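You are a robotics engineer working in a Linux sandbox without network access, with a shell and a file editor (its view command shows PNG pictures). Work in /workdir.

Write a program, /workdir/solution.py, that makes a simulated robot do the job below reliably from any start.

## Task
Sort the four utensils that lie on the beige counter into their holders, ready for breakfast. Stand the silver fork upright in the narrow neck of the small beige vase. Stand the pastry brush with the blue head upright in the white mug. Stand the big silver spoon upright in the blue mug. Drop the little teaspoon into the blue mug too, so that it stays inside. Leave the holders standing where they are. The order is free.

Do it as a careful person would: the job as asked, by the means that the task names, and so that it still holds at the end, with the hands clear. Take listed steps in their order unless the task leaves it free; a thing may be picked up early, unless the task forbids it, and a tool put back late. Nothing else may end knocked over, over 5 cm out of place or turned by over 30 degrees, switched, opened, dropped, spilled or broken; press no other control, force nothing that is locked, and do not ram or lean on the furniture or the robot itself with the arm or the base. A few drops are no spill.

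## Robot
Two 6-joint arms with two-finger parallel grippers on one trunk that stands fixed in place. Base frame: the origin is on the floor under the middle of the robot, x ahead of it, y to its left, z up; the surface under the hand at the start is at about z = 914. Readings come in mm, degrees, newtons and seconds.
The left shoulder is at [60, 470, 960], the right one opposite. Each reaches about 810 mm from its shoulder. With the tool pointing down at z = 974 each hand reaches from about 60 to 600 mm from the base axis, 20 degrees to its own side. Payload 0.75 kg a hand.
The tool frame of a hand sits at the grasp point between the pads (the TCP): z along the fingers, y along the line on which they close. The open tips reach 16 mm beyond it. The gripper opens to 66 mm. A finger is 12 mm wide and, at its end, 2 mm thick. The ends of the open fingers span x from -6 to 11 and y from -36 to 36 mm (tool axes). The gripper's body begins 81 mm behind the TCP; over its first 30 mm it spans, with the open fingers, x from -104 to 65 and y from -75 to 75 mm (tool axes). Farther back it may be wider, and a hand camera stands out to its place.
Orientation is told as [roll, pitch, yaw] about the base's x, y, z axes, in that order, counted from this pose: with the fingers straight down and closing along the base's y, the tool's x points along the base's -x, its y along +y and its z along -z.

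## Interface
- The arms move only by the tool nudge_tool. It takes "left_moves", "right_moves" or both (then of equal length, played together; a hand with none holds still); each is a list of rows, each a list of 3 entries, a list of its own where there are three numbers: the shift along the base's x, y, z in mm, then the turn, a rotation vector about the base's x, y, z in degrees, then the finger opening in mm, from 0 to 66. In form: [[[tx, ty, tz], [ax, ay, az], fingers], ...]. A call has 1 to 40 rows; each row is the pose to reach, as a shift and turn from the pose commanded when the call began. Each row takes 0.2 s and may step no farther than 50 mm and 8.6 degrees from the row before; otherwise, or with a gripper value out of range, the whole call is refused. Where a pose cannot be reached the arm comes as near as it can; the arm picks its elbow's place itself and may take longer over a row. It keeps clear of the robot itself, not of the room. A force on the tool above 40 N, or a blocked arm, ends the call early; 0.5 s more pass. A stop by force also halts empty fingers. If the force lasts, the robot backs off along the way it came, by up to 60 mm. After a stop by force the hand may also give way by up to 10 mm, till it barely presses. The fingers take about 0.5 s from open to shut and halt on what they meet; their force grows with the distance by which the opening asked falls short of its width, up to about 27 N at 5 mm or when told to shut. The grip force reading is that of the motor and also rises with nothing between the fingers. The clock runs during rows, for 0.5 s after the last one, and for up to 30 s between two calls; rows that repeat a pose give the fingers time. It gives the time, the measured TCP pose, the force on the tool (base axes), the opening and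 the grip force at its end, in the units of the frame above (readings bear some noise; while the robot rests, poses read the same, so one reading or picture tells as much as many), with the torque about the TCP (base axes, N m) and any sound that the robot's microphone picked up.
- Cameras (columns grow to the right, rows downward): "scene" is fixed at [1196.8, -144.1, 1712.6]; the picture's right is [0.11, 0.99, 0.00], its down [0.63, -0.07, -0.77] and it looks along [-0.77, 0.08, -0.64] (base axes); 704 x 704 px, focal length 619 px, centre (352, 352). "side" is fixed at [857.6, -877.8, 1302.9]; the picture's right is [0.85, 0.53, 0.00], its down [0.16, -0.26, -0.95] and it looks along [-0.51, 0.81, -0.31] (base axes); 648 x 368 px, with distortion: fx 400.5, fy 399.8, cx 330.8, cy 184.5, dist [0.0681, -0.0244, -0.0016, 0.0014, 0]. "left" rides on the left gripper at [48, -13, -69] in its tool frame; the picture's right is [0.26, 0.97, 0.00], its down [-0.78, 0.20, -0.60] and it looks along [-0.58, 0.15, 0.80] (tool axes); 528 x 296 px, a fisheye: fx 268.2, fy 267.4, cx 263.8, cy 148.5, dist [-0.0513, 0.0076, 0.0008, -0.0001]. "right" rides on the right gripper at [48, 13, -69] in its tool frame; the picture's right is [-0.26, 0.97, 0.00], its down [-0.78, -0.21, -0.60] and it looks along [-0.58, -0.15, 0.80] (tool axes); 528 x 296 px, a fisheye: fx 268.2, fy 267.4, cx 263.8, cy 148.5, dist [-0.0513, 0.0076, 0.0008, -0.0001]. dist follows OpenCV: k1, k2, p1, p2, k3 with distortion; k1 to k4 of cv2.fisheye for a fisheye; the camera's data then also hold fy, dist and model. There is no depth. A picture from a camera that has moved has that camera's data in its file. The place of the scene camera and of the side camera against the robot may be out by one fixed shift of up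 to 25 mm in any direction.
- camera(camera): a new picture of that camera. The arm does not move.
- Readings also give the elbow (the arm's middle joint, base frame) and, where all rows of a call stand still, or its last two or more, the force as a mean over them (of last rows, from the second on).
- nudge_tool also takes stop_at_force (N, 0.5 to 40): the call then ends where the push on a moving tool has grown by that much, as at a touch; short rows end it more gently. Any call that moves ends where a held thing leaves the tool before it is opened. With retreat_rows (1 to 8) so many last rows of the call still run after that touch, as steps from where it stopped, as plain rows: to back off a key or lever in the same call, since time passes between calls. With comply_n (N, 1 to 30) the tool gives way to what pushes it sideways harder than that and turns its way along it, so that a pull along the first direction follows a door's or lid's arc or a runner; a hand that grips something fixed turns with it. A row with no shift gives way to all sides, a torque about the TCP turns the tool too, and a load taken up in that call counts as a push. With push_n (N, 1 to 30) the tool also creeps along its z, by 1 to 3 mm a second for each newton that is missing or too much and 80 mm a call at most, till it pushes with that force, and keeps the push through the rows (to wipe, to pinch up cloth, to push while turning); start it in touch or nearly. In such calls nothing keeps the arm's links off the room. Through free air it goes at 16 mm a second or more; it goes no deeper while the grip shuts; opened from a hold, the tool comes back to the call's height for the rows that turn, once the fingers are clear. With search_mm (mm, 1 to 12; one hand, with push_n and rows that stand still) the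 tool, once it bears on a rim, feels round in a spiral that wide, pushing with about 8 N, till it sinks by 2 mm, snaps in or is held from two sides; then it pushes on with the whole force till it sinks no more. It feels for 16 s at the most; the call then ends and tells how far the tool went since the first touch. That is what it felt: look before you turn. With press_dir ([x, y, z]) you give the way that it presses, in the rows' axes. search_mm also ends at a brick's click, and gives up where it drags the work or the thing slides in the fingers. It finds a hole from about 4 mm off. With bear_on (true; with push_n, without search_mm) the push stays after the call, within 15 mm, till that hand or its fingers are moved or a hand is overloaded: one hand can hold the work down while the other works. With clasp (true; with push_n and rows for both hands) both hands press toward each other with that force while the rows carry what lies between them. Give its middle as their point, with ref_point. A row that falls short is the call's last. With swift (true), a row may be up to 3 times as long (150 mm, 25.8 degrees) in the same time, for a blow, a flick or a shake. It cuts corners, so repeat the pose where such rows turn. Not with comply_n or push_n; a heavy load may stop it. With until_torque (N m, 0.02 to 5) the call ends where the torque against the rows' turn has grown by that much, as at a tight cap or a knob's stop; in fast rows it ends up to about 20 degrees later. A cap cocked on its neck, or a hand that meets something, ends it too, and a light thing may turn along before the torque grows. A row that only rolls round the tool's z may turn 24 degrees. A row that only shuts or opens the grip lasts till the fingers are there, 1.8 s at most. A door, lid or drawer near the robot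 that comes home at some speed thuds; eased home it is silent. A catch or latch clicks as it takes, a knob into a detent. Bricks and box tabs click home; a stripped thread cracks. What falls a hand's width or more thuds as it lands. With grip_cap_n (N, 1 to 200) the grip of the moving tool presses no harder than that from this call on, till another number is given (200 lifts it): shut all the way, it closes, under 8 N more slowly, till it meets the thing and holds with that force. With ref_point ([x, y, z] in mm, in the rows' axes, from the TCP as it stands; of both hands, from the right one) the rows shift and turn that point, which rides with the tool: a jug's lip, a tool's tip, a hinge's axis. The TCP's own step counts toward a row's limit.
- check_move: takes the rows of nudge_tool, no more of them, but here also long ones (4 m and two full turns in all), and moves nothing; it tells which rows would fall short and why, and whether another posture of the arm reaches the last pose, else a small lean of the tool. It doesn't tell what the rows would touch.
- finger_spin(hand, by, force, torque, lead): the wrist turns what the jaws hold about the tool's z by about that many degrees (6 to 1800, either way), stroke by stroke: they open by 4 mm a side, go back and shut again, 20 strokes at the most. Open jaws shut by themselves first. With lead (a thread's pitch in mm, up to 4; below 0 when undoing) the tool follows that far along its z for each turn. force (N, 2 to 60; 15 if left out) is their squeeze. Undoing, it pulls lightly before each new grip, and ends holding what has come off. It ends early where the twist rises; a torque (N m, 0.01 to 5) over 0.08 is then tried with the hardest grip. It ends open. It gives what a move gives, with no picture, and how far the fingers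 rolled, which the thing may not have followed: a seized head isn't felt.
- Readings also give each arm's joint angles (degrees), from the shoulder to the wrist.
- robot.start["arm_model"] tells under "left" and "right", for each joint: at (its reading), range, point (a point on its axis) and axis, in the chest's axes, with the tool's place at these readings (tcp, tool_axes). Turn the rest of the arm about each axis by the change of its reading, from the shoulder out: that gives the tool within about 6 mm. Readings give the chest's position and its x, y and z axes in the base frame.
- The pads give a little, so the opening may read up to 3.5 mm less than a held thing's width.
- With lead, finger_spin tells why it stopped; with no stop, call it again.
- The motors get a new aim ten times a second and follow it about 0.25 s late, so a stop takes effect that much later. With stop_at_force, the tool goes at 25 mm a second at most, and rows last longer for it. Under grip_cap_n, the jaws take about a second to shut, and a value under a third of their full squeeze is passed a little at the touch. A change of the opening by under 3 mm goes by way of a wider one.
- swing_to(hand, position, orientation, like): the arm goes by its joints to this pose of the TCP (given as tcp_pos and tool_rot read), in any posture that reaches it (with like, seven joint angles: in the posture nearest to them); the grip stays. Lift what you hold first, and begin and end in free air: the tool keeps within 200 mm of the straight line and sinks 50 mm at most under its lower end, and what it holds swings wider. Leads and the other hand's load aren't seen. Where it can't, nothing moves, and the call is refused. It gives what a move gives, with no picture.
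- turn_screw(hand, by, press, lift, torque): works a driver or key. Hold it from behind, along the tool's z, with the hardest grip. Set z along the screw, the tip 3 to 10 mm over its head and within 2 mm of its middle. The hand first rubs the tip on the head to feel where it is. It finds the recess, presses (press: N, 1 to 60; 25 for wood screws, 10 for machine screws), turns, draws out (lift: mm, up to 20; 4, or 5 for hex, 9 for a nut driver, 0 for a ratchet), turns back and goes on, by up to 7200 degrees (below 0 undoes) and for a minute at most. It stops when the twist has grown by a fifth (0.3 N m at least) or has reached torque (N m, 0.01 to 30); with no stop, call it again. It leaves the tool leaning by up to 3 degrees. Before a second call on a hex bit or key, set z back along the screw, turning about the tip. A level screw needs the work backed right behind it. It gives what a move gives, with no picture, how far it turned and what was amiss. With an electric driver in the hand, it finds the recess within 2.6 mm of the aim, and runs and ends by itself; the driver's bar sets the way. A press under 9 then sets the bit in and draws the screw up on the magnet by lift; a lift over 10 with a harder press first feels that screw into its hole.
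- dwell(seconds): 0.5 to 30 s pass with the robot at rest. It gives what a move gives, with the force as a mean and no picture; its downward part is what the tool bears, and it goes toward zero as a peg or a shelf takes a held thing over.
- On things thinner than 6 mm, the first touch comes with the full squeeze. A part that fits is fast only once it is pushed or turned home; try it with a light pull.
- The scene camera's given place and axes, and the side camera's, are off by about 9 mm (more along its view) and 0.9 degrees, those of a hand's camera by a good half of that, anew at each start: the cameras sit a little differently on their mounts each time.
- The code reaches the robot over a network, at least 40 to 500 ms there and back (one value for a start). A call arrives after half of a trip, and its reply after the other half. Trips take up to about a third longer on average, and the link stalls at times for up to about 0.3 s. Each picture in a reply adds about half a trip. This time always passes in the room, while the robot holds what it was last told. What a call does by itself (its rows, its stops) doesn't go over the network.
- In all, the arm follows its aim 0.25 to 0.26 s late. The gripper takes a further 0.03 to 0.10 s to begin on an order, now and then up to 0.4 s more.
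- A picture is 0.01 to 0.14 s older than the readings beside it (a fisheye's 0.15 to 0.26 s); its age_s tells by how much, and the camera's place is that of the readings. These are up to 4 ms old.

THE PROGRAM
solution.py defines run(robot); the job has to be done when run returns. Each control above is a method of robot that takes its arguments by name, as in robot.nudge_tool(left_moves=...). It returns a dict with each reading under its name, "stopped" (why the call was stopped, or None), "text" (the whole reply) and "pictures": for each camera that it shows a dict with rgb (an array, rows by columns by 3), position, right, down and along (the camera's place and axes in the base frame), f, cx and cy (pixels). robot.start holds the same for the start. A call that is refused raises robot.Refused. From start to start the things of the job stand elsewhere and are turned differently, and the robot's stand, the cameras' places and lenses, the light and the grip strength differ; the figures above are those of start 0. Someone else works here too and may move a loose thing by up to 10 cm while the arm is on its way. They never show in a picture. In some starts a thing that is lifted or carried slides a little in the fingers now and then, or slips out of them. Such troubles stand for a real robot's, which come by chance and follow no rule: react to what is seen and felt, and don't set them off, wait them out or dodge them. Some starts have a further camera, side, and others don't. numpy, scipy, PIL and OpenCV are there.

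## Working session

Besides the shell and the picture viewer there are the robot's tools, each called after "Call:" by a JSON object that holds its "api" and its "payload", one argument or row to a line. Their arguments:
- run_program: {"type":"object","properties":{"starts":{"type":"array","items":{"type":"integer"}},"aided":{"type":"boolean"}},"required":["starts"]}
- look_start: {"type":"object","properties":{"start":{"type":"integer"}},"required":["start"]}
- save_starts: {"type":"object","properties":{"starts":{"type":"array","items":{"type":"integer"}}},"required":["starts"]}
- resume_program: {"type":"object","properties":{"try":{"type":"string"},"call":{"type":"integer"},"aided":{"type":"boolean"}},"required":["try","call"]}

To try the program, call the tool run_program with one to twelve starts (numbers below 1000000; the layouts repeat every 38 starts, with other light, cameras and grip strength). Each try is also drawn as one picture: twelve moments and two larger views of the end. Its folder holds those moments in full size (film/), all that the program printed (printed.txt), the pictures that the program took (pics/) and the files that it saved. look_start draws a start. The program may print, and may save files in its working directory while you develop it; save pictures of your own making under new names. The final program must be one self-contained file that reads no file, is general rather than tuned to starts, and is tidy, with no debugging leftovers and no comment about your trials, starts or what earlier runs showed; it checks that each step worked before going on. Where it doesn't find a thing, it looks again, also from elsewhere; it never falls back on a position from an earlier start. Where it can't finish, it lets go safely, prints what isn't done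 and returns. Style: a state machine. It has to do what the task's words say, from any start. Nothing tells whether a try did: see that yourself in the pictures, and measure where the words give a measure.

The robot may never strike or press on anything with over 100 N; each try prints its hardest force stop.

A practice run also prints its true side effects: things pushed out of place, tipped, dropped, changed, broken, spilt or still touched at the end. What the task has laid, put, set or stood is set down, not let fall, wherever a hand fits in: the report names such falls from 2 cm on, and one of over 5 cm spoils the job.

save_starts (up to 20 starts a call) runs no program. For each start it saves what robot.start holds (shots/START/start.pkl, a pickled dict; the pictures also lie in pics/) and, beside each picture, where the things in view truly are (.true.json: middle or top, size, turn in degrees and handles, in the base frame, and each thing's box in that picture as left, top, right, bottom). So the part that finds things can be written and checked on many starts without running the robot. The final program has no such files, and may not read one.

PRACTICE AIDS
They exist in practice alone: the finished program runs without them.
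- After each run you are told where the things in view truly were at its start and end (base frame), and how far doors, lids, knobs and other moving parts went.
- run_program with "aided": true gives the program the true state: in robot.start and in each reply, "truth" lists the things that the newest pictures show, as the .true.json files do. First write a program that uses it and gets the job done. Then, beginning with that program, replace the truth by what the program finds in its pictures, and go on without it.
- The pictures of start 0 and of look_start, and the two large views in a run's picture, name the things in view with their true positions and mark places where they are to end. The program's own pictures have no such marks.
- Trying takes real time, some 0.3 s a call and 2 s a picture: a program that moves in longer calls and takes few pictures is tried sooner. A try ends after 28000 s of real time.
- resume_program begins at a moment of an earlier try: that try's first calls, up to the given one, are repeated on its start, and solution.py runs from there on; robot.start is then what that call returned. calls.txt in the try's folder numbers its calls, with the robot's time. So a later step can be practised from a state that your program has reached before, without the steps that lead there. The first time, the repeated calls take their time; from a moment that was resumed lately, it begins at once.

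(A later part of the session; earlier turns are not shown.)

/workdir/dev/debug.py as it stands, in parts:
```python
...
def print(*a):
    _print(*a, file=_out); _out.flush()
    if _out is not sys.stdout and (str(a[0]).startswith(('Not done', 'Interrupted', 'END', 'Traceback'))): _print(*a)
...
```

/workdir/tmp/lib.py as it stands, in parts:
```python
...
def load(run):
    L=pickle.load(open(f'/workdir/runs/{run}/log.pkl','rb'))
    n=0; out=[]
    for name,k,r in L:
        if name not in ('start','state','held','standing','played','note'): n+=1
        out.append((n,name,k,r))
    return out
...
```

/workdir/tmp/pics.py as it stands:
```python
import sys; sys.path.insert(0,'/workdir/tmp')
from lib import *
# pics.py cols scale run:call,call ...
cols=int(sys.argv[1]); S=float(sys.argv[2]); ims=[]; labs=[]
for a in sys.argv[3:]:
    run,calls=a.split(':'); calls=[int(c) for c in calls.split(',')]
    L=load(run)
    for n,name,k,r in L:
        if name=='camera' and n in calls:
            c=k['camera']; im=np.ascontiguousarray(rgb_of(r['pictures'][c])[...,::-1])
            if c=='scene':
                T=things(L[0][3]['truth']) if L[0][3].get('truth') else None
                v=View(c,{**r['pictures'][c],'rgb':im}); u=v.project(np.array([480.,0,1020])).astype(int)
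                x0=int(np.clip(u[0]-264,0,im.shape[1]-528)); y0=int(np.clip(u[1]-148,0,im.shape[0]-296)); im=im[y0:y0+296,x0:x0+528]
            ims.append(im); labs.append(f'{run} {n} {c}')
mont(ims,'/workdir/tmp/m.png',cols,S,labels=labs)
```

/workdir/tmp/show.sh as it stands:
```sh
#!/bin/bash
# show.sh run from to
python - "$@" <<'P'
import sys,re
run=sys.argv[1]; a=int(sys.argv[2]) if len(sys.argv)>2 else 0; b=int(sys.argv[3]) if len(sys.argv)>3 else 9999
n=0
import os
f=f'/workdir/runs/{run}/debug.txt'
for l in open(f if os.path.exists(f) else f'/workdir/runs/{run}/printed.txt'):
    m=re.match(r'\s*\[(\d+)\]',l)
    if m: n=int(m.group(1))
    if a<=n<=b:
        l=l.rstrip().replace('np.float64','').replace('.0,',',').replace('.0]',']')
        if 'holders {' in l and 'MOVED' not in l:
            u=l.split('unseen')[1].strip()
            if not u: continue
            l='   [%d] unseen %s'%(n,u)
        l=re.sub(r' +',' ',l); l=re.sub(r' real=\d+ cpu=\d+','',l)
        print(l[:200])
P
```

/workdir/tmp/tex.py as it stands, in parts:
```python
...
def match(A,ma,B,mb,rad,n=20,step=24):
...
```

```bash
cd /workdir && bash tmp/show.sh 008_start82 175 206 | grep -v "calib ties\|glide" | cut -c1-190; cat runs/008_start82/printed.txt; ls runs/008_start82 runs/008_start82/film; python - <<'E'
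import sys; sys.path.insert(0,'tmp')
import pickle
L=pickle.load(open('runs/008_start82/log.pkl','rb'))
n=0
for name,k,r in L:
    if name in('nudge_tool','camera'):
        n+=1
        if n in (103,166,33,132): print(n, r['text'][:1500]); print()
    if name=='camera' and n in (190,201,281): print([t for t in r['truth'] if 'brush' in t['name']])
E
```

```text
 [181] found brush q=0.32 seen=2.0 at [464.4 37.8 77.5] up -1 | vs truth dc [ -9.6 -8.1 -10.7] z [918. 918.7]/[904, 954] tilt 90 yaw 74.0 (1,78)
[181] t=503 CHOOSE None right None
[181] t=503 SEARCH None right None
 [192] found brush q=0.39 seen=2.1 at [469.6 36.8 72.8] up -1 | vs truth dc [ -4.4 -9.2 -10.7] z [918. 918.7]/[904, 954] tilt 90 yaw 74.0 (1,73)
[192] t=547 CHOOSE None right None
[192] t=547 SEARCH None right None
 [203] found brush q=0.30 seen=2.8 at [471.8 40.5 71.7] up -1 | vs truth dc [ -2.2 -5.5 -10.7] z [918. 918.7]/[904, 954] tilt 90 yaw 74.0 (1,72)
[203] t=596 CHOOSE None right None
 plan spoon Pick(cost=(0.7277139765089058), hand='left', option=array([130., 40., 0., 180.]))
[203] t=596 APPROACH spoon left [130. 40. 0. 180.]
 [206] lying q=0.71 | vs truth dc [-2.4 -2.9 0.6] z [915.5 931.8]/[914, 932] tilt 0 yaw 0.0 (0,180)
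 [206] found spoon q=0.71 seen=1.9 at [447.6 180.2 179.7] up 1 | vs truth dc [-2.4 -2.9 0.6] z [915.5 931.8]/[914, 932] tilt 0 yaw 0.0 (0,180)
[206] t=620 GRASP spoon left [130. 40. 0. 180.]
Interrupted in grasp: stopped in row 7 (right hand): the held thing left the tool; the commanded pose is now the measured one
Interrupted in carry: stopped in row 12 (right hand): the held thing left the tool; the commanded pose is now the measured one
Interrupted in grasp: stopped in row 1 (right hand): the held thing left the tool; the commanded pose is now the measured one
Interrupted in carry: stopped in row 10 (right hand): the held thing left the tool; the commanded pose is now the measured one
Not done: the brush is not seen in the white mug.
END real=1592 cpu=236 mem=376
runs/008_start82:
calls.txt
debug.txt
film
film.png
log.pkl
pics
printed.txt
solution.py

runs/008_start82/film:
00_0s.png
01_53s.png
02_115s.png
03_202s.png
04_259s.png
05_371s.png
06_446s.png
07_547s.png
08_628s.png
09_681s.png
10_737s.png
11_775s.png
33 time: 103.5
left_tcp_pos: [303.2, 471.9, 1155.6]
left_tool_rot: [0.4, 0.0, 0.3]
left_contact_force: [1.3, -0.1, 0.3]
left_mean force: [1.99, -0.05, 0.3]
left_ft_torque: [0.06, -0.04, 0.0]
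left_grip_width: 66.2
left_grip_force: 0.1
left_joint angles: [-0.2, -19.2, 0.0, 91.2, -0.4, 108.0, 0.0]
left_elbow: [19.2, 470.8, 1261.7]
right_tcp_pos: [368.2, -290.1, 959.2]
right_tool_rot: [-1.3, -9.5, 87.6]
right_contact_force: [-1.8, 0.2, -1.0]
right_mean force: [-1.08, 0.44, -10.22]
right_ft_torque: [0.0, -0.06, -0.03]
right_grip_width: 0.1
right_grip_force: 24.8
right_joint angles: [26.0, -0.8, 0.0, 111.2, 8.5, 64.2, -64.9]
right_elbow: [109.6, -442.4, 1261.0]
right joints allow a turn about the tool's z of: [240.0, -110.0]
chest position: [0.0, 0.1, 959.9]
chest axes: [[1.0, 0.0, 0.0], [0.0, 1.0, 0.0], [0.0, 0.0, 1.0]]
stopped in row 7 (right hand): the held thing left the tool; the commanded pose is now the measured one

103 time: 274.2
left_tcp_pos: [306.6, 478.1, 1155.4]
left_tool_rot: [3.4, -0.3, -1.9]
left_contact_force: [-0.4, 0.6, 1.5]
left_ft_torque: [0.1, 0.07, 0.01]
left_grip_width: 66.2
left_grip_force: 0.0
left_joint angles: [0.9, -18.8, 0.0, 91.1, -3.6, 107.4, -2.1]
left_elbow: [18.7, 469.9, 1262.0]
right_tcp_pos: [398.9, -92.4, 1104.4]
right_tool_rot: [16.7, -54.7, 88.8]
right_contact_force: [12.8, 8.4, 4.4]
right_ft_torque: [0.2, -0.14, -0.31]
right_grip_width: 0.2
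right_grip_force: 22.8
right_joint angles: [29.3, 18.2, 0.0, 73.9, 56.2, 80.2, -74.6]
right_elbow: [192.7, -397.5, 1227.3]
right joints allow a turn about the tool's z of: [250.0, -100.0]
chest position: [0.0, 0.1, 959.9]
chest axes: [[1.0, 0.0, 0.0], [0.0, 1.0, 0.0], [0.0, 0.0, 1.0]]
stopped in row 12 (right hand): the held thing left the tool; the commanded pose is now the measured one

132 time: 358.9
left_tcp_pos: [307.0, 477.3, 1155.0]
left_tool_rot: [3.7, -0.2, -1.8]
left_contact_force: [1.2, -0.1, 0.9]
left_ft_torque: [0.1, 0.06, -0.01]
left_grip_width: 65.8
left_grip_force: 0.1
left_joint angles: [1.3, -18.7, 0.0, 91.1, -3.9, 107.4, -1.7]
left_elbow: [19.9, 470.8, 1261.7]
right_tcp_pos: [459.6, -91.6, 958.3]
right_tool_rot: [-1.5, -10.8, 64.3]
right_contact_force: [-2.3, -2.3, -0.2]
right_ft_torque: [-0.23, 0.04, 0.02]
right_grip_width: 0.0
right_grip_force: 25.9
right_joint angles: [42.5, 33.3, 0.0, 61.2, 2.6, 75.0, -22.1]
right_elbow: [218.2, -323.4, 1178.6]
right joints allow a turn about the tool's z of: [190.0, -150.0]
chest position: [0.0, 0.1, 959.9]
chest axes: [[1.0, 0.0, 0.0], [0.0, 1.0, 0.0], [0.0, 0.0, 1.0]]
stopped in row 1 (right hand): the held thing left the tool; the commanded pose is now the measured one

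166 time: 461.9
left_tcp_pos: [306.6, 477.3, 1155.4]
left_tool_rot: [3.7, -0.2, -1.9]
left_contact_force: [3.0, 0.7, 4.3]
left_ft_torque: [0.05, 0.32, -0.01]
left_grip_width: 65.8
left_grip_force: 0.0
left_joint angles: [1.3, -18.7, 0.0, 91.0, -3.9, 107.6, -1.8]
left_elbow: [21.2, 470.0, 1260.1]
right_tcp_pos: [376.6, -46.8, 1182.1]
right_tool_rot: [13.5, -41.6, 60.5]
right_contact_force: [-5.5, -3.5, -1.7]
right_ft_torque: [0.39, -0.14, -0.14]
right_grip_width: 0.0
right_grip_force: 25.7
right_joint angles: [44.4, 12.8, 0.0, 60.0, 25.1, 71.6, -21.5]
right_elbow: [149.2, -381.6, 1236.8]
right joints allow a turn about the tool's z of: [190.0, -150.0]
chest position: [0.0, 0.1, 959.9]
chest axes: [[1.0, 0.0, 0.0], [0.0, 1.0, 0.0], [0.0, 0.0, 1.0]]
stopped in row 10 (right hand): the held thing left the tool; the commanded pose is now the measured one

[{'name': 'pastry brush', 'centre': [474.0, 46.0, 929.0], 'size': [206.0, 36.0, 11.0], 'yaw': 74.0, 'tilt': 90, 'foot_top_z': [904.0, 954.0], 'handles': [[462.0, 9.0, 926.0]]}]
```

```bash
cd /workdir && for r in 79 78 87 91; do echo "=== $r"; bash tmp/show.sh 008_start$r | grep -v "calib ties\|glide" | cut -c1-190 > tmp/s$r.txt; done; sed -n '/\[22\] t=.*CHOOSE/,$p' tmp/s79.txt | awk '/\[5[0-9]\] t=/{p=1} p' | head -150
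```

```text
=== 79
=== 78
=== 87
=== 91
[58] t=161 RELEASE fork right [250. 7. 0. 0.]
 [60] grip r 12 -> 11.9/0.0 F [-6.2, -4.3, -1.5] z 1036.2
 [61] grip r 46 -> 45.9/0.0 F [-5.5, -2.6, -0.5] z 1036.6
 [62] reach r [ 569.8 -10.1 1047.6] err [ 3.4 -1.3 2.9] 0.3 F [23, 14.4, -2.9] w 45.9
[62] t=168 VERIFY fork right [250. 7. 0. 0.]
 [65] unseen {'blue mug'}
 [65] standing fork [250. 7. 0.] q=0.25 seen=2.4 lean 9 az -111 | vs truth dc [1.4 8. 6.2] z [ 918.5 1112. ]/[913, 1106] tilt 108 yaw -126.0 (86,-121)
[65] t=168 CHOOSE fork right [250. 7. 0. 0.]
[65] t=168 SEARCH None right None
 [78] standing fork [250. 7. 0.] q=0.40 seen=1.5 lean 23 az -114 | vs truth dc [ 0.1 2.6 -0.3] z [ 918.4 1099.1]/[913, 1106] tilt 108 yaw -126.0 (73,-117)
[78] t=216 CHOOSE None right None
 plan brush Pick(cost=(0.0016000000000000003), hand='right', option=array([124., 10., 0., 180.]))
[78] t=216 APPROACH brush right [124. 10. 0. 180.]
 [81] lying q=0.78 | vs truth dc [ 5.9 4. -1.2] z [918. 919.5]/[914, 925] tilt 0 yaw -156.0 (0,-156)
 [81] found brush q=0.78 seen=1.9 at [ 518.8 -173.1 -155.8] up 1 | vs truth dc [ 5.8 3.9 -1.2] z [918. 919.5]/[914, 925] tilt 0 yaw -156.0 (0,-156)
[81] t=232 GRASP brush right [124. 10. 0. 180.]
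 [82] reach r [ 497.6 -182.6 959.8] err [-1.4 2.5 -0.7] 0.4 F [4.1, 2.3, 7.4] w 46.0
 [84] lying q=0.80 | vs truth dc [ 5.9 4. -1.2] z [918. 919.5]/[914, 925] tilt 0 yaw -156.0 (0,-156)
 [85] reach r [ 498.1 -182.3 945.8] err [ 0.7 0.2 -1.1] 0.2 F [19.2, 14.1, 1.6] w 40.0
 [87] reach r [ 497.6 -182.6 931.8] err [ 0.5 0.5 -0.8] 0.1 F [-5.8, -4.2, 6.8] w 40.2
 [88] grip r 0 -> 22.8/21.7 F [-9.9, -5.8, 3.9] z 931.2
 [89] reach r [ 497.6 -182.6 961.8] err [-0.5 -0.6 -3.7] 0.4 F [-1.1, -1.3, -8.7] w 22.7
 [90] STOPPED stopped in row 9 (right hand): the held thing left the tool; the commanded pose is now the measured one
Interrupted in grasp: stopped in row 9 (right hand): the held thing left the tool; the commanded pose is now the measured one
[90] t=252 RECOVER brush right None
 [91] grip r 0 -> 0.2/16.5 F [8.2, 5.8, 5.9] z 1013.2
 [92] grip l 46 -> 46.0/0.0 F [0.6, 2.2, 1.6] z 1156.7
 [93] grip r 46 -> 46.0/0.2 F [3.2, 1.9, 3.8] z 1012.8
[93] t=258 CHOOSE brush right None
[93] t=258 SEARCH None right None
 [107] found brush q=0.40 seen=2.8 at [ 504.5 -189.2 -163.8] up 1 | vs truth dc [ 5.5 -4.2 -10.2] z [918. 919.5]/[904, 954] tilt 90 yaw -167.0 (0,-164)
[107] t=304 CHOOSE None right None
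[107] t=304 SEARCH None right None
 [118] found brush q=0.47 seen=2.4 at [ 504.4 -189.3 -163.7] up -1 | vs truth dc [ 5.4 -4.4 -10.7] z [918. 918.7]/[904, 954] tilt 90 yaw -167.0 (1,-164)
[118] t=345 CHOOSE None right None
 plan brush Pick(cost=(0.0016000000000000003), hand='right', option=array([124., 10., 0., 180.]))
[118] t=345 APPROACH brush right [124. 10. 0. 180.]
 [121] lying q=0.43 | vs truth dc [ 6.8 -0.5 -10.7] z [918. 918.7]/[904, 954] tilt 90 yaw -167.0 (1,-166)
 [121] found brush q=0.46 seen=1.9 at [ 496.8 -188.1 -165.2] up 1 | vs truth dc [ -2.2 -3.1 -10.2] z [918. 919.5]/[904, 954] tilt 90 yaw -167.0 (0,-165)
[121] t=365 GRASP brush right [124. 10. 0. 180.]
 [122] reach r [ 483.2 -191.4 959.8] err [-1.6 -0.3 2.3] 0.6 F [4, 2.1, 7] w 46.1
 [124] lying q=0.32 | vs truth dc [ -4.7 -4.2 -10.7] z [918. 918.7]/[904, 954] tilt 90 yaw -167.0 (1,-165)
 [126] reach r [ 472.4 -195.1 945.8] err [0.3 0.1 0.1] 0.1 F [17.8, 11, 0.1] w 40.0
 [128] reach r [ 471.9 -195.5 931.8] err [-1.6 1.9 -0.9] 0.6 F [-8.9, -5.9, 3] w 40.0
 [129] grip r 0 -> 8.2/21.1 F [-7.7, -6.2, 3.2] z 930.9
 [130] reach r [ 471.9 -195.5 961.8] err [-1.2 0.8 -1.1] 0.7 F [-2.1, -0.5, -9.8] w 8.2
 [131] reach r [ 461.5 -202.4 1011.8] err [-0.2 -1.9 0.1] 0.1 F [1.6, 1.1, -8.5] w 8.2
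[131] t=388 ROUTE brush right None
[131] t=388 CARRY brush right [110. 7. 0. 0.]
[132] t=395 WATCH brush right [110. 7. 0. 0.]
[134] t=404 AIM brush right [110. 7. 0. 0.]
 [136] held q=0.63 seen=1.5 foot moved [-16.3 -3.8 0.6] tcp-in-utensil [143.8 0.4 1.4] w=8.1 | vs truth dc [ 4.5 4.1 -4.3] z [1061. 1266.5]/[1064, 1272] tilt 90 yaw 100.0 (86,92)
 [136] held q=0.57 seen=1.6 foot moved [-13.9 -3. -2.1] tcp-in-utensil [140.9 1.1 10.3] w=8.1 | vs truth dc [ 5.1 5.4 -1.7] z [1063.7 1269.1]/[1064, 1272] tilt 90 yaw 100.0 (84,88)
[136] t=404 ROUTE brush right [110. 7. 0. 0.]
[136] t=404 CARRY brush right [90. 7. 0. 0.]
[139] t=419 WATCH brush right [90. 7. 0. 0.]
[140] t=425 AIM brush right [90. 7. 0. 0.]
 [142] held q=0.64 seen=1.3 foot moved [ 2.1 1.5 -0. ] tcp-in-utensil [141.6 0.5 0.6] w=8.1 | vs truth dc [ 4.2 5.4 -2.5] z [1076.3 1280.9]/[1077, 1286] tilt 90 yaw 100.0 (83,96)
 [142] held q=0.62 seen=1.3 foot moved [-1.7 -0.8 -1.5] tcp-in-utensil [144.9 1. 10. ] w=8.1 | vs truth dc [ 5.1 5.4 -5.8] z [1073. 1277.6]/[1077, 1286] tilt 90 yaw 100.0 (82,91)
 [144] reach r [ 424. 13.3 1172.1] err [-0.9 0.6 -0.6] 0.5 F [-2.7, -0.9, -9.7] w 8.1
[144] t=433 LOWER brush right [90. 7. 0. 0.]
 [145] reach r [ 424. 13.3 1157.1] err [-0.8 0.9 0.6] 0.1 F [19.5, 14.8, 6.6] w 8.1
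 [147] held q=0.65 seen=1.5 foot moved [-1.8 1. 0.5] tcp-in-utensil [143.4 1.1 1.9] w=8.1 | vs truth dc [ 3.8 3.5 -3.9] z [1014.7 1219.7]/[1017, 1226] tilt 90 yaw 95.0 (84,95)
 [147] held q=0.65 seen=1.6 foot moved [-4. -1.2 -1.4] tcp-in-utensil [145.2 -1.1 8.2] w=8.1 | vs truth dc [ 3.8 3.1 -5.7] z [1012.9 1217.9]/[1017, 1226] tilt 90 yaw 95.0 (83,96)
 [149] reach r [ 424.7 14.7 1156.7] err [-1.5 0.8 1.5] 0.2 F [-2.6, -0.6, -8.3] w 8.1
 [150] reach r [ 424.7 14.7 1128.7] err [0.2 0.2 2.5] 0.4 F [2.5, 2.1, 6.7] w 8.1
 [151] reach r [ 424.7 11.1 1092.7] err [ 0.1 -0.7 0.8] 0.2 F [1.8, 2.2, 6.7] w 8.1
 [153] held q=0.51 seen=1.2 foot moved [ 1.5 4.3 -2. ] tcp-in-utensil [141.5 -0.3 3.7] w=8.1 | vs truth dc [ 5.3 2.8 -1.8] z [ 953. 1157.5]/[952, 1162] tilt 92 yaw 92.0 (83,96)
 [153] held q=0.49 seen=1.2 foot moved [ 4.5 2.2 -5.2] tcp-in-utensil [137.7 -1.1 6.9] w=8.1 | vs truth dc [3.9 3.5 1.9] z [ 956.7 1161.2]/[952, 1162] tilt 92 yaw 92.0 (82,99)
 [155] reach r [ 421.9 19.6 1074.6] err [-0.5 -0.6 -1. ] 0.1 F [14.3, 13, -2.7] w 8.1
 [157] reach r [ 423.5 21.4 1060.6] err [-0.9 -1.3 -0.1] 0.4 F [-6.6, -10, 0.7] w 8.1
[157] t=458 RELEASE brush right [90. 7. 0. 0.]
 [159] grip r 14 -> 14.2/0.0 F [1.5, 1.7, -2.1] z 1061.5
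 [160] grip r 46 -> 46.4/0.1 F [6.1, 4.8, -0.3] z 1062.8
 [161] reach r [ 400.7 -22.9 1083. ] err [ 0.4 1.5 -0.3] 0.1 F [9.8, 13.7, -0.8] w 46.4
[161] t=465 VERIFY brush right [90. 7. 0. 0.]
 [164] standing brush [90. 7. 0.] q=0.44 seen=1.6 lean 11 az 97 | vs truth dc [ 1. 0.1 -2.8] z [ 919.7 1124. ]/[919, 1129] tilt 93 yaw 87.0 (80,96)
[164] t=465 CHOOSE brush right [97.5 10.6 34.4]
 plan spoon Pick(cost=(2.2723447215107395), hand='left', option=array([130., -10., 13., 0.]))
[164] t=465 APPROACH spoon left [130. -10. 13. 0.]
 [168] found white mug q=0.15 seen=0.7 at [405.2 -83.7]
 [168] unseen {'blue mug', 'white mug'}
 [168] lying q=0.73 | vs truth dc [0.6 2.9 0.6] z [915.5 931.8]/[914, 932] tilt 0 yaw 101.0 (0,-78)
 [168] found spoon q=0.73 seen=1.7 at [583.7 217. -78.2] up 1 | vs truth dc [0.7 3. 0.6] z [915.5 931.8]/[914, 932] tilt 0 yaw 101.0 (0,-78)
[168] t=484 GRASP spoon left [130. -10. 13. 0.]
 [169] reach l [587.6 183.7 960.8] err [-0.6 1.7 -0.7] 0.3 F [2.8, -1, 5.8] w 46.3
 [171] lying q=0.69 | vs truth dc [0.4 3.8 0.6] z [915.5 931.8]/[914, 932] tilt 0 yaw 101.0 (0,-77)
 [171] unseen {'blue mug'}
 [174] reach l [588.3 184.4 946.8] err [-0.9 0.8 1.1] 0.2 F [22.5, -11.9, 2] w 28.1
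 [176] reach l [587.9 184.6 932.8] err [ 1.5 -2.2 2.1] 0.4 F [-15.4, 10.4, 4.2] w 27.8
 [177] grip l 0 -> 9.3/20.7 F [-19.8, 12.6, -0.5] z 932.9
 [178] reach l [587.9 184.6 962.8] err [ 0.9 -3.8 1.9] 0.9 F [6, -3.2, -6.5] w 1.8
 [179] reach l [ 576.9 190.6 1012.8] err [ 0.6 -0.9 -1.8] 0.4 F [2.4, -2.1, -8.8] w 1.8
[179] t=509 ROUTE spoon left None
[179] t=509 CARRY spoon left [70. 14. 0. 0.]
[180] t=517 WATCH spoon left [70. 14. 0. 0.]
[181] t=523 AIM spoon left [70. 14. 0. 0.]
 [183] held q=0.35 seen=1.4 foot moved [-0.2 7.4 -1. ] tcp-in-utensil [131.1 0.2 18.4] w=1.8 | vs truth dc [ 6.4 6.2 -2.7] z [1073. 1260.3]/[1073, 1266] tilt 101 yaw -139.0 (77,80)
 [183] held q=0.38 seen=1.6 foot moved [-5.8 -7.2 -4.5] tcp-in-utensil [126.4 -13. 3.7] w=1.8 | vs truth dc [4.2 3.1 2.5] z [1078.3 1264.1]/[1073, 1266] tilt 101 yaw -139.0 (78,55)
 [183] held q=0.40 seen=1.3 foot moved [ 0.6 -0.1 1.7] tcp-in-utensil [131.8 12.9 6.1] w=1.8 | vs truth dc [-0.5 2.8 -1.9] z [1074.7 1258.8]/[1073, 1266] tilt 101 yaw -139.0 (76,74)
 [184] reach l [ 433.8 165.7 1157.7] err [-1.8 1.3 0.3] 0.4 F [-15.3, 2.2, 1.2] w 1.8
[184] t=531 LOWER spoon left [70. 14. 0. 0.]
 [185] reach l [ 433.8 165.7 1142.7] err [ 1.9 0.4 -1.9] 0.0 F [3, -1.2, 4.4] w 1.9
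 [187] held q=0.22 seen=1.2 foot moved [-4.2 -6.5 4.4] tcp-in-utensil [126.1 0.3 21.9] w=1.9 | vs truth dc [ 1.6 -1.8 3.9] z [1019.8 1206.6]/[1013, 1205] tilt 100 yaw -174.0 (77,64)
 [187] held q=0.54 seen=1.0 foot moved [-11.7 -5.9 -48.9] tcp-in-utensil [133.2 -15.5 5.2] w=1.9 | vs truth dc [ 8.9 5.9 -9.1] z [1006. 1193.5]/[1013, 1205] tilt 100 yaw -174.0 (80,-100)
 [187] held q=0.24 seen=1.1 foot moved [-4.2 -9.2 0.5] tcp-in-utensil [126.8 9.2 2.8] w=1.9 | vs truth dc [-2.6 1.9 3.2] z [1020.2 1203.3]/[1013, 1205] tilt 100 yaw -174.0 (75,60)
 [188] reach l [ 435.8 166.1 1155.8] err [1. 0.3 1.1] 0.5 F [0.6, 0.8, -8.8] w 1.9
[188] t=541 AIM spoon left [70. 14. 0. 0.]
 [190] held q=0.59 seen=1.0 foot moved [-3.2 -3.9 0.6] tcp-in-utensil [130.4 -15.4 4.2] w=1.9 | vs truth dc [ 7.8 4. -7.3] z [1024.8 1212.4]/[1030, 1221] tilt 101 yaw 172.0 (79,-88)
[190] t=541 ROUTE spoon left [70. 14. 0. 0.]
[190] t=541 SET_DOWN spoon left [70. 14. 0. 0.]
 [193] reach l [437.2 427.6 963.7] err [ 0.2 -1.4 0.9] 0.3 F [0.6, 0.3, 5.2] w 1.9
 [195] reach l [437.1 427.6 950.2] err [-0.5 -0.4 -1.7] 0.1 F [-2.7, -1.6, 4.1] w 1.9
 [197] grip l 46 -> 45.9/0.0 F [8.8, 1.1, 0.2] z 947.0
 [198] reach l [ 424.6 429. 1030.2] err [ 1. 1.2 -2.6] 0.4 F [1.5, -1.9, -8.6] w 45.9
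[198] t=576 CHOOSE spoon left [70. 14. 0. 0.]
 plan spoon Pick(cost=(0.0016000000000000003), hand='left', option=array([130., 10., 0., 180.]))
[198] t=576 APPROACH spoon left [130. 10. 0. 180.]
 [202] lying q=0.05 | vs truth dc [31.9 7.3 -2.4] z [915.5 928.9]/[909, 937] tilt 14 yaw 87.0 (-8,-101)
 [202] found spoon q=0.43 seen=1.6 at [418.5 458. -94. ] up 1 | vs truth dc [-2.4 2. 0.6] z [915.5 931.8]/[909, 937] tilt 14 yaw 87.0 (0,-94)
[202] t=584 CHOOSE spoon left [70. 14. 0. 0.]
[202] t=584 SEARCH None left None
 [218] found spoon q=0.67 seen=1.5 at [420. 456.9 -92.3] up 1 | vs truth dc [-0.9 0.9 0.6] z [915.5 931.8]/[909, 937] tilt 14 yaw 87.0 (0,-92)
[218] t=648 CHOOSE None left None
 plan spoon Pick(cost=(0.11335440458746593), hand='left', option=array([130., 20., 0., 180.]))
[218] t=648 APPROACH spoon left [130. 20. 0. 180.]
 [221] lying q=0.63 | vs truth dc [-2.8 3.4 0.6] z [915.5 931.8]/[909, 937] tilt 14 yaw 87.0 (0,-92)
 [221] found spoon q=0.64 seen=1.9 at [418.2 455.9 -92. ] up 1 | vs truth dc [-2.7 -0.1 0.6] z [915.5 931.8]/[909, 937] tilt 14 yaw 87.0 (0,-92)
[221] t=667 GRASP spoon left [130. 20. 0. 180.]
 [222] reach l [417. 419.5 960.8] err [ 0. -0.9 0.8] 0.3 F [0.9, -2.6, 7.1] w 46.3
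 [224] lying q=0.56 | vs truth dc [-2.9 8.8 0.6] z [915.5 931.8]/[909, 937] tilt 14 yaw 87.0 (0,-92)
 [225] reach l [417.6 424.7 946.6] err [-0.2 0.6 -1.6] 0.4 F [14.3, -6.4, 0.3] w 28.1
 [227] reach l [416.8 424.9 932.8] err [ 0.6 0.6 -0.9] 0.4 F [-5.1, 1.1, 8.3] w 28.1
 [228] grip l 0 -> 8.7/20.8 F [-13.1, 2.2, 5.3] z 931.9
 [229] reach l [416.8 424.9 962.8] err [ 1.2 -0.1 -1.3] 0.3 F [3.3, -0.1, -9.5] w 8.7
 [230] reach l [ 404.4 426.5 1012.8] err [-0.5 0.3 0.9] 0.1 F [3.8, -1, -7.9] w 8.7
[230] t=688 ROUTE spoon left [70. 14. 0. 0.]
[230] t=688 CARRY spoon left [70. 14. 0. 0.]
[231] t=694 WATCH spoon left [70. 14. 0. 0.]
[233] t=704 AIM spoon left [70. 14. 0. 0.]
 [235] held q=0.45 seen=1.3 foot moved [ 2.6 -11.6 -1.6] tcp-in-utensil [131.1 -0.6 19.3] w=8.7 | vs truth dc [ 4.8 -0.7 -4.1] z [1079.7 1266.7]/[1083, 1271] tilt 104 yaw -101.0 (77,83)
 [235] held q=0.30 seen=1.3 foot moved [ 5. -3.5 -4.4] tcp-in-utensil [127.4 3.5 -7.1] w=8.7 | vs truth dc [ 1.1 -5.5 0.2] z [1085.4 1268.4]/[1083, 1271] tilt 104 yaw -101.0 (79,72)
 [236] reach l [ 432.6 167.6 1157.4] err [ 1.1 0.2 -0.3] 0.2 F [-20.1, 6.6, -5.5] w 8.7
[236] t=711 LOWER spoon left [70. 14. 0. 0.]
 [237] reach l [ 432.6 167.6 1142.4] err [-0.1 -0.3 -1.7] 0.3 F [22.4, -5.6, 2.2] w 8.7
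 [239] held q=0.52 seen=1.1 foot moved [ 2.2 0.4 -4.7] tcp-in-utensil [127.1 -0.8 17.7] w=8.7 | vs truth dc [ 5.1 1. -1.3] z [1017.4 1204.7]/[1018, 1206] tilt 104 yaw -115.0 (77,71)
 [239] held q=0.39 seen=1.1 foot moved [ 4.3 8.6 -9.4] tcp-in-utensil [123.7 -1.4 -0.1] w=8.7 | vs truth dc [2.5 1.6 2.1] z [1022.2 1205.2]/[1018, 1206] tilt 104 yaw -115.0 (79,59)
 [240] reach l [ 431.9 163.9 1136.9] err [ 0.6 0.1 -0.4] 0.2 F [22.7, -5.7, 0.6] w 8.7
 [241] reach l [ 431.9 163.9 1108.9] err [-1.4 -0.2 1.2] 0.2 F [3.4, 0.8, 4.2] w 8.7
 [242] reach l [ 430.9 161.1 1072.9] err [-0.5 0.2 -1.2] 0.3 F [-4.6, 2.7, 3.3] w 8.7
```

```bash
cd /workdir && cat > tmp/slips.py <<'E'
import re,glob,sys
for f in sorted(glob.glob('/workdir/runs/00[5-9]*/debug.txt')+glob.glob('/workdir/runs/0[1-9]*/debug.txt')):
    out=[];cur=None
    for l in open(f):
        m=re.match(r'\[(\d+)\] t=(\d+).* GRASP (\w+) (\w+) \[(.*)\]',l)
        if m: cur=dict(n=m.group(3)[:2],o=' '.join(m.group(5).replace('.','').split()),w=None); continue
        m=re.match(r'\s*\[(\d+)\] grip . 0 -> ([\d.]+)/([\d.]+).* z ([\d.]+)',l)
        if m and cur and cur['w'] is None: cur['w']=m.group(2); out.append('%s%s'%(cur['n'],'')); cur['f']=m.group(3); cur['c']=int(m.group(1))
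        m=re.match(r'\s*\[(\d+)\] STOPPED stopped in row (\d+).*left the tool',l)
        if m and cur: out[-1]+='!SLIP(%s w%s F%s +%d r%s)'%(cur['o'],cur['w'],cur['f'],int(m.group(1))-cur['c'],m.group(2))
    print(f.split('/')[-2],' '.join(out))
E
python tmp/slips.py
```

```text
007_start0 fo br!SLIP(124 20 0 180 w22.0 F27.2 +3 r1) br sp te
007_start11 fo br sp te
007_start12 fo br!SLIP(124 0 0 0 w21.8 F25.1 +1 r7) br sp te!SLIP(103 20 0 180 w7.5 F25.1 +3 r1) te!SLIP(103 20 0 180 w7.4 F25.4 +2 r1) te
007_start13 fo br sp te
007_start14 fo br sp te
007_start16 fo br sp te!SLIP(103 10 0 0 w6.7 F32.6 +2 r9) te
007_start19 fo br sp te
007_start2 fo
007_start4 fo br sp te
007_start45 fo br sp te
007_start46 fo br sp te
007_start47 fo br sp te
008_start76 fo br sp te
008_start77 fo br sp te
008_start78 fo br sp te
008_start79 fo br!SLIP(124 10 0 180 w22.8 F21.7 +2 r9) br sp sp te
008_start81 fo br sp te
008_start82 fo!SLIP(106 -10 0 0 w5.5 F33.3 +1 r7) fo br!SLIP(124 0 0 0 w21.5 F32.7 +3 r12) br!SLIP(112 -10 0 0 w19.2 F33.2 +2 r1) br!SLIP(112 -10 0 0 w19.2 F33.1 +3 r10) sp te
008_start83 fo br sp te
008_start86 fo br sp te
008_start87 fo br sp te
008_start89 fo br sp te
008_start91 fo br!SLIP(124 -10 0 0 w20.8 F33.2 +2 r1) br sp sp te!SLIP(103 20 0 0 w6.8 F32.7 +2 r1) te
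008_start93 fo br sp te
```

```bash
cd /workdir && python tmp/pics.py 3 1.2 008_start82:95,126,158 008_start79:84,124,142 && echo ok
```

```text
ok
```

```bash
cd /workdir && sed -n '/\[242\]/,$p' tmp/s79.txt | grep -E "t=|standing spoon|held|grip" | cut -c1-170 | tail -42; echo; echo ==== 78; awk '/\[85\] t=/{p=1} /\[197\] t=/{p=0} p' tmp/s78.txt | grep -v "reach\|lying q\|found" | cut -c1-175
```

```text
 [244] held q=0.55 seen=0.8 foot moved [ 1.8 -0.1 2.8] tcp-in-utensil [126.8 0.1 17.3] w=8.7 | vs truth dc [4. 1.6 0.4] z [ 949.8 1135.9]/[949, 1136] tilt 105 yaw -115.0 
 [244] held q=0.42 seen=0.9 foot moved [ 2.7 7.5 -4.9] tcp-in-utensil [122.6 -0.1 -5. ] w=8.7 | vs truth dc [ 0.5 -0.5 4.3] z [ 953.8 1138.2]/[949, 1136] tilt 105 yaw -11
[247] t=731 RELEASE spoon left [70. 14. 0. 0.]
 [249] grip l 15 -> 15.1/0.0 F [-3.8, 0.2, -2.1] z 1044.5
 [250] grip l 46 -> 46.1/0.1 F [-0.5, 0, -1.8] z 1045.0
[251] t=739 VERIFY spoon left [70. 14. 0. 0.]
 [254] standing spoon [70. 14. 0.] q=0.58 seen=1.6 lean 14 az 71 | vs truth dc [ 1.3 -0.5 -1.2] z [ 919.9 1104.5]/[920, 1106] tilt 107 yaw -115.0 (73,72)
[254] t=739 CHOOSE spoon left [71.8 17.7 3.1]
 plan teaspoon Pick(cost=(3.595844261146275), hand='left', option=array([103., 20., 0., 180.]))
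[254] t=739 APPROACH teaspoon left [103. 20. 0. 180.]
[259] t=760 GRASP teaspoon left [103. 20. 0. 180.]
 [266] grip l 0 -> 7.3/21.0 F [-2.7, 3.4, 4.3] z 931.9
[268] t=779 ROUTE teaspoon left None
[268] t=779 CARRY teaspoon left [250. 13. 270. 1.]
[270] t=789 WATCH teaspoon left [250. 13. 270. 1.]
[271] t=795 AIM teaspoon left [250. 13. 270. 1.]
 [273] held q=0.54 seen=1.9 foot moved [ 7.3 -5.5 6.5] tcp-in-utensil [104.2 -1.3 20. ] w=7.0 | vs truth dc [ 3.7 4.1 -0.4] z [1080. 1215.6]/[1076, 1219] tilt 96 yaw 43.0
[275] t=801 LOWER teaspoon left [250. 13. 270. 1.]
 [278] held q=0.47 seen=1.4 foot moved [ 1. 8.8 -2.2] tcp-in-utensil [102.2 0.4 18.8] w=7.0 | vs truth dc [0.9 0.8 0.5] z [1016.6 1154.6]/[1014, 1156] tilt 93 yaw 52.0 (8
 [285] held q=0.42 seen=0.7 foot moved [-1.6 -2.7 -3.3] tcp-in-utensil [101.7 -3.3 18.2] w=7.0 | vs truth dc [-0.5 3.1 1.1] z [ 949.5 1084.7]/[945, 1087] tilt 93 yaw 54.0
[288] t=822 RELEASE teaspoon left [250. 13. 270. 1.]
 [290] grip l 13 -> 13.4/0.0 F [-0.8, -1.3, -1.8] z 1029.1
 [291] grip l 46 -> 45.7/0.0 F [-0.4, -1.1, -0.6] z 1029.3
[292] t=830 VERIFY teaspoon left [250. 13. 270. 1.]
[295] t=830 CHOOSE teaspoon left [328.5 34.6 93.8]
[295] t=830 REVIEW None left None
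 [301] standing spoon [71.8 17.7 3.1] q=0.66 seen=0.5 lean 28 az 69 | vs truth dc [-9.1 51.1 6.6] z [ 919.3 1086. ]/[912, 1082] tilt 56 yaw 134.0 (64,65)
[301] t=849 CHOOSE None left None
[301] t=849 REPORT None left None

==== 78
[85] t=210 CHOOSE fork left [290.2 23.9 -3.1]
 plan brush Pick(cost=(0.12959999999999997), hand='right', option=array([124., 30., 0., 180.]))
[85] t=210 APPROACH brush right [124. 30. 0. 180.]
 [89] unseen {'blue mug'}
[89] t=227 GRASP brush right [124. 30. 0. 180.]
 [92] unseen {'white mug'}
 [96] grip r 0 -> 22.7/32.9 F [1.5, 1.9, 10.5] z 933.1
[98] t=245 ROUTE brush right None
[98] t=245 CARRY brush right [100. 7. 180. 0.]
[99] t=252 WATCH brush right [100. 7. 180. 0.]
[100] t=258 AIM brush right [100. 7. 180. 0.]
 [102] held q=0.76 seen=0.8 foot moved [-0.6 0.6 -0.5] tcp-in-utensil [132.3 -1.3 16.7] w=22.7 | vs truth dc [ 1.1 0.2 -0.7] z [1060.9 1266. ]/[1061, 1267] tilt 83 yaw 103.0 (
[103] t=262 LOWER brush right [100. 7. 180. 0.]
 [106] held q=0.79 seen=0.7 foot moved [-3.6 0.8 2. ] tcp-in-utensil [136.4 -2.5 16.5] w=22.7 | vs truth dc [ 1.1 -0.4 -4. ] z [1009.7 1214.4]/[1013, 1220] tilt 82 yaw 102.0 (
[107] t=267 AIM brush right [100. 7. 180. 0.]
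 [109] held q=0.80 seen=0.7 foot moved [-0. 0.1 -0.1] tcp-in-utensil [136.4 -3.2 16.4] w=22.7 | vs truth dc [ 0.5 0.6 -4.7] z [1026. 1230.9]/[1030, 1236] tilt 82 yaw 103.0 (83
[109] t=267 ROUTE brush right [100. 7. 180. 0.]
[109] t=267 CARRY brush right [ 80. 7. 180. 0.]
[111] t=276 WATCH brush right [ 80. 7. 180. 0.]
[112] t=282 AIM brush right [ 80. 7. 180. 0.]
 [114] held q=0.72 seen=1.0 foot moved [ 2. 1.4 -3. ] tcp-in-utensil [132.9 -1.1 17.5] w=22.7 | vs truth dc [ 1.8 0.8 -1.6] z [1068.4 1272.5]/[1069, 1275] tilt 82 yaw 83.0 (82
[115] t=286 LOWER brush right [ 80. 7. 180. 0.]
 [118] held q=0.74 seen=1.3 foot moved [ 0.1 -0. -0.4] tcp-in-utensil [132.4 -2. 18.4] w=22.7 | vs truth dc [ 1.6 1.6 -1.5] z [1017.4 1221.7]/[1017, 1224] tilt 83 yaw 78.0 (82
 [123] held q=0.65 seen=1.0 foot moved [ 0.6 -0. -1.3] tcp-in-utensil [130.9 -2.1 19.2] w=22.7 | vs truth dc [ 1.5 1.9 -0.2] z [ 951.7 1155.9]/[950, 1157] tilt 84 yaw 81.0 (82
[126] t=302 RELEASE brush right [ 80. 7. 180. 0.]
 [128] grip r 29 -> 28.7/0.0 F [2.9, 2, 1.2] z 1053.5
 [129] grip r 46 -> 46.0/0.0 F [3.5, 1.3, 1.4] z 1053.5
[130] t=309 VERIFY brush right [ 80. 7. 180. 0.]
 [133] standing brush [ 80. 7. 180.] q=0.59 seen=2.0 lean 7 az 75 | vs truth dc [ 1.7 -0.5 -1.7] z [ 919.9 1125. ]/[921, 1128] tilt 84 yaw 79.0 (83,76)
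[133] t=309 CHOOSE brush right [ 75. 6.8 191.2]
 plan spoon Pick(cost=(7.382242191252251), hand='left', option=array([ 80., -20., 0., 0.]))
[133] t=309 APPROACH spoon left [ 80. -20. 0. 0.]
[137] t=326 GRASP spoon left [ 80. -20. 0. 0.]
 [146] grip l 0 -> 3.4/33.2 F [-13.1, 5, 6.2] z 932.3
[148] t=346 ROUTE spoon left None
[148] t=346 HAND_OVER spoon left None
 [153] held q=0.53 seen=2.1 foot moved [-2.3 7. 1.4] tcp-in-utensil [77.5 -0.1 19.2] w=3.6 | vs truth dc [ 0.7 -0.3 -0.9] z [1221.2 1258.1]/[1199, 1274] tilt 142 yaw 30.0 (-12
 [156] held q=0.66 seen=1.2 foot moved [1. 0.3 1.5] tcp-in-utensil [78.2 -0.4 20. ] w=3.6 | vs truth dc [ 1.1 -0.5 0.1] z [1220.8 1258.4]/[1198, 1273] tilt 142 yaw 30.0 (-12,-
 [159] grip r 0 -> 6.9/33.1 F [16.2, 14.7, 15.6] z 1230.0
 [161] grip l 46 -> 45.6/0.0 F [-2.8, 1.1, -1.8] z 1230.0
[163] t=387 ROUTE spoon right None
[163] t=387 CARRY spoon right [210. 9. 180. 2.5]
[165] t=395 WATCH spoon right [210. 9. 180. 2.5]
[166] t=399 AIM spoon right [210. 9. 180. 2.5]
 [168] held q=0.61 seen=1.2 foot moved [-2.1 3. 1.3] tcp-in-utensil [130.6 -0.3 7.8] w=6.9 | vs truth dc [ 0. 0.2 -1. ] z [1028.7 1212.7]/[1027, 1217] tilt 79 yaw 25.0 (80,-15
[168] t=399 RECOVER spoon right [210. 9. 180. 2.5]
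 [169] grip r 0 -> 6.9/32.9 F [-5.8, -16.3, -0.4] z 1156.4
 [170] grip l 46 -> 45.6/0.0 F [0.5, 1.4, 3.3] z 1140.9
[170] t=404 ROUTE spoon right [210. 9. 180. 2.5]
[170] t=404 CARRY spoon right [210. 9. 180. 2.5]
[172] t=410 WATCH spoon right [210. 9. 180. 2.5]
[173] t=413 AIM spoon right [210. 9. 180. 2.5]
 [175] held q=0.60 seen=1.3 foot moved [-2.1 1.3 1.4] tcp-in-utensil [133.1 -1.6 7.3] w=6.9 | vs truth dc [ 1.4 -0.1 -2.7] z [1025.9 1210.1]/[1026, 1216] tilt 80 yaw 28.0 (80,
[177] t=418 LOWER spoon right [210. 9. 180. 2.5]
 [180] held q=0.60 seen=1.3 foot moved [ 1.3 -2. -1.4] tcp-in-utensil [131.2 -0.9 7.3] w=6.9 | vs truth dc [ 0.6 0.3 -1.1] z [1018.4 1202.8]/[1017, 1207] tilt 79 yaw 30.0 (81,
 [186] held q=0.40 seen=0.8 foot moved [-0.2 1.4 1. ] tcp-in-utensil [131.8 -1.2 7.2] w=6.9 | vs truth dc [ 1. 0.4 -1.7] z [ 949. 1132.9]/[949, 1138] tilt 79 yaw 27.0 (80,-154
[189] t=436 RELEASE spoon right [210. 9. 180. 2.5]
 [191] grip r 13 -> 12.7/0.1 F [6, 16, 1.8] z 1048.7
 [192] grip r 46 -> 45.9/0.1 F [1.3, 2.3, 1] z 1049.5
[193] t=443 VERIFY spoon right [210. 9. 180. 2.5]
 [196] standing spoon [210. 9. 180.] q=0.34 seen=1.9 lean 40 az -146 | vs truth dc [ 4.9 3.2 -3.2] z [ 919.9 1063.7]/[914, 1079] tilt 55 yaw 33.0 (53,-146)
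[196] t=443 CHOOSE spoon right [214.2 36.1 176.2]
 plan teaspoon Pick(cost=(2.8605036028453537), hand='left', option=array([103., 20., 0., 0.]))
[196] t=443 APPROACH teaspoon left [103. 20. 0. 0.]
[201] t=464 GRASP teaspoon left [103. 20. 0. 0.]
 [208] grip l 0 -> 6.9/33.1 F [-5.7, 2.3, 12.1] z 930.2
[210] t=482 ROUTE teaspoon left None
[210] t=482 CARRY teaspoon left [120. 15. 0. 0.]
[211] t=491 WATCH teaspoon left [120. 15. 0. 0.]
[212] t=495 AIM teaspoon left [120. 15. 0. 0.]
 [214] held q=0.77 seen=1.7 foot moved [1.5 1.6 0.4] tcp-in-utensil [108.8 1.5 15. ] w=7.0 | vs truth dc [1. 0.4 0.9] z [1071.1 1207.3]/[1070, 1207] tilt 107 yaw -62.0 (72,120
[215] t=500 LOWER teaspoon left [120. 15. 0. 0.]
 [218] held q=0.66 seen=1.5 foot moved [ 0.3 -0.2 -0.8] tcp-in-utensil [108.8 1.3 14.7] w=7.0 | vs truth dc [1.2 0.8 0.9] z [1017.1 1153.4]/[1015, 1153] tilt 107 yaw -62.0 (72
 [224] held q=0.45 seen=0.9 foot moved [-0.2 -0.6 -1.7] tcp-in-utensil [107.7 1.5 15.5] w=7.0 | vs truth dc [0.3 1.1 1. ] z [ 951.2 1087.7]/[948, 1087] tilt 107 yaw -60.0 (73,
[227] t=516 RELEASE teaspoon left [120. 15. 0. 0.]
 [229] grip l 13 -> 13.0/0.1 F [0.8, -0.5, -3.8] z 1029.8
 [230] grip l 46 -> 45.7/0.0 F [-0.1, 0.5, -2] z 1030.0
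[231] t=523 VERIFY teaspoon left [120. 15. 0. 0.]
 [234] standing teaspoon [120. 15. 0.] q=0.50 seen=1.5 lean 14 az 121 | vs truth dc [ 1.2 0.8 -0.2] z [ 920. 1056.3]/[920, 1057] tilt 109 yaw -63.0 (73,120)
[234] t=523 CHOOSE teaspoon left [120.5 14.7 -2.5]
[234] t=523 REVIEW None left None
 [239] standing fork [290.2 23.9 -3.1] q=0.54 seen=0.5 lean 24 az -69 | vs truth dc [ 0. -0.9 0.3] z [ 918.4 1098.2]/[912, 1105] tilt 109 yaw -65.0 (72,-68)
 [239] standing brush [ 75. 6.8 191.2] q=0.77 seen=0.8 lean 7 az 81 | vs truth dc [ 0.9 1.5 -1.6] z [ 920. 1124.9]/[921, 1128] tilt 84 yaw 79.0 (83,80)
 [239] standing spoon [214.2 36.1 176.2] q=0.51 seen=0.3 lean 38 az -139 | vs truth dc [ 0.9 9.4 -6. ] z [ 919.1 1068.2]/[910, 1092] tilt 70 yaw 33.0 (55,-142)
 [239] standing teaspoon [120.5 14.7 -2.5] q=0.53 seen=0.5 lean 13 az 120 | vs truth dc [ 0.8 0.1 -0. ] z [ 919.8 1056.6]/[920, 1057] tilt 109 yaw -63.0 (73,124)
[239] t=539 CHOOSE None left None
[239] t=539 REPORT None left None
END mem=382
```

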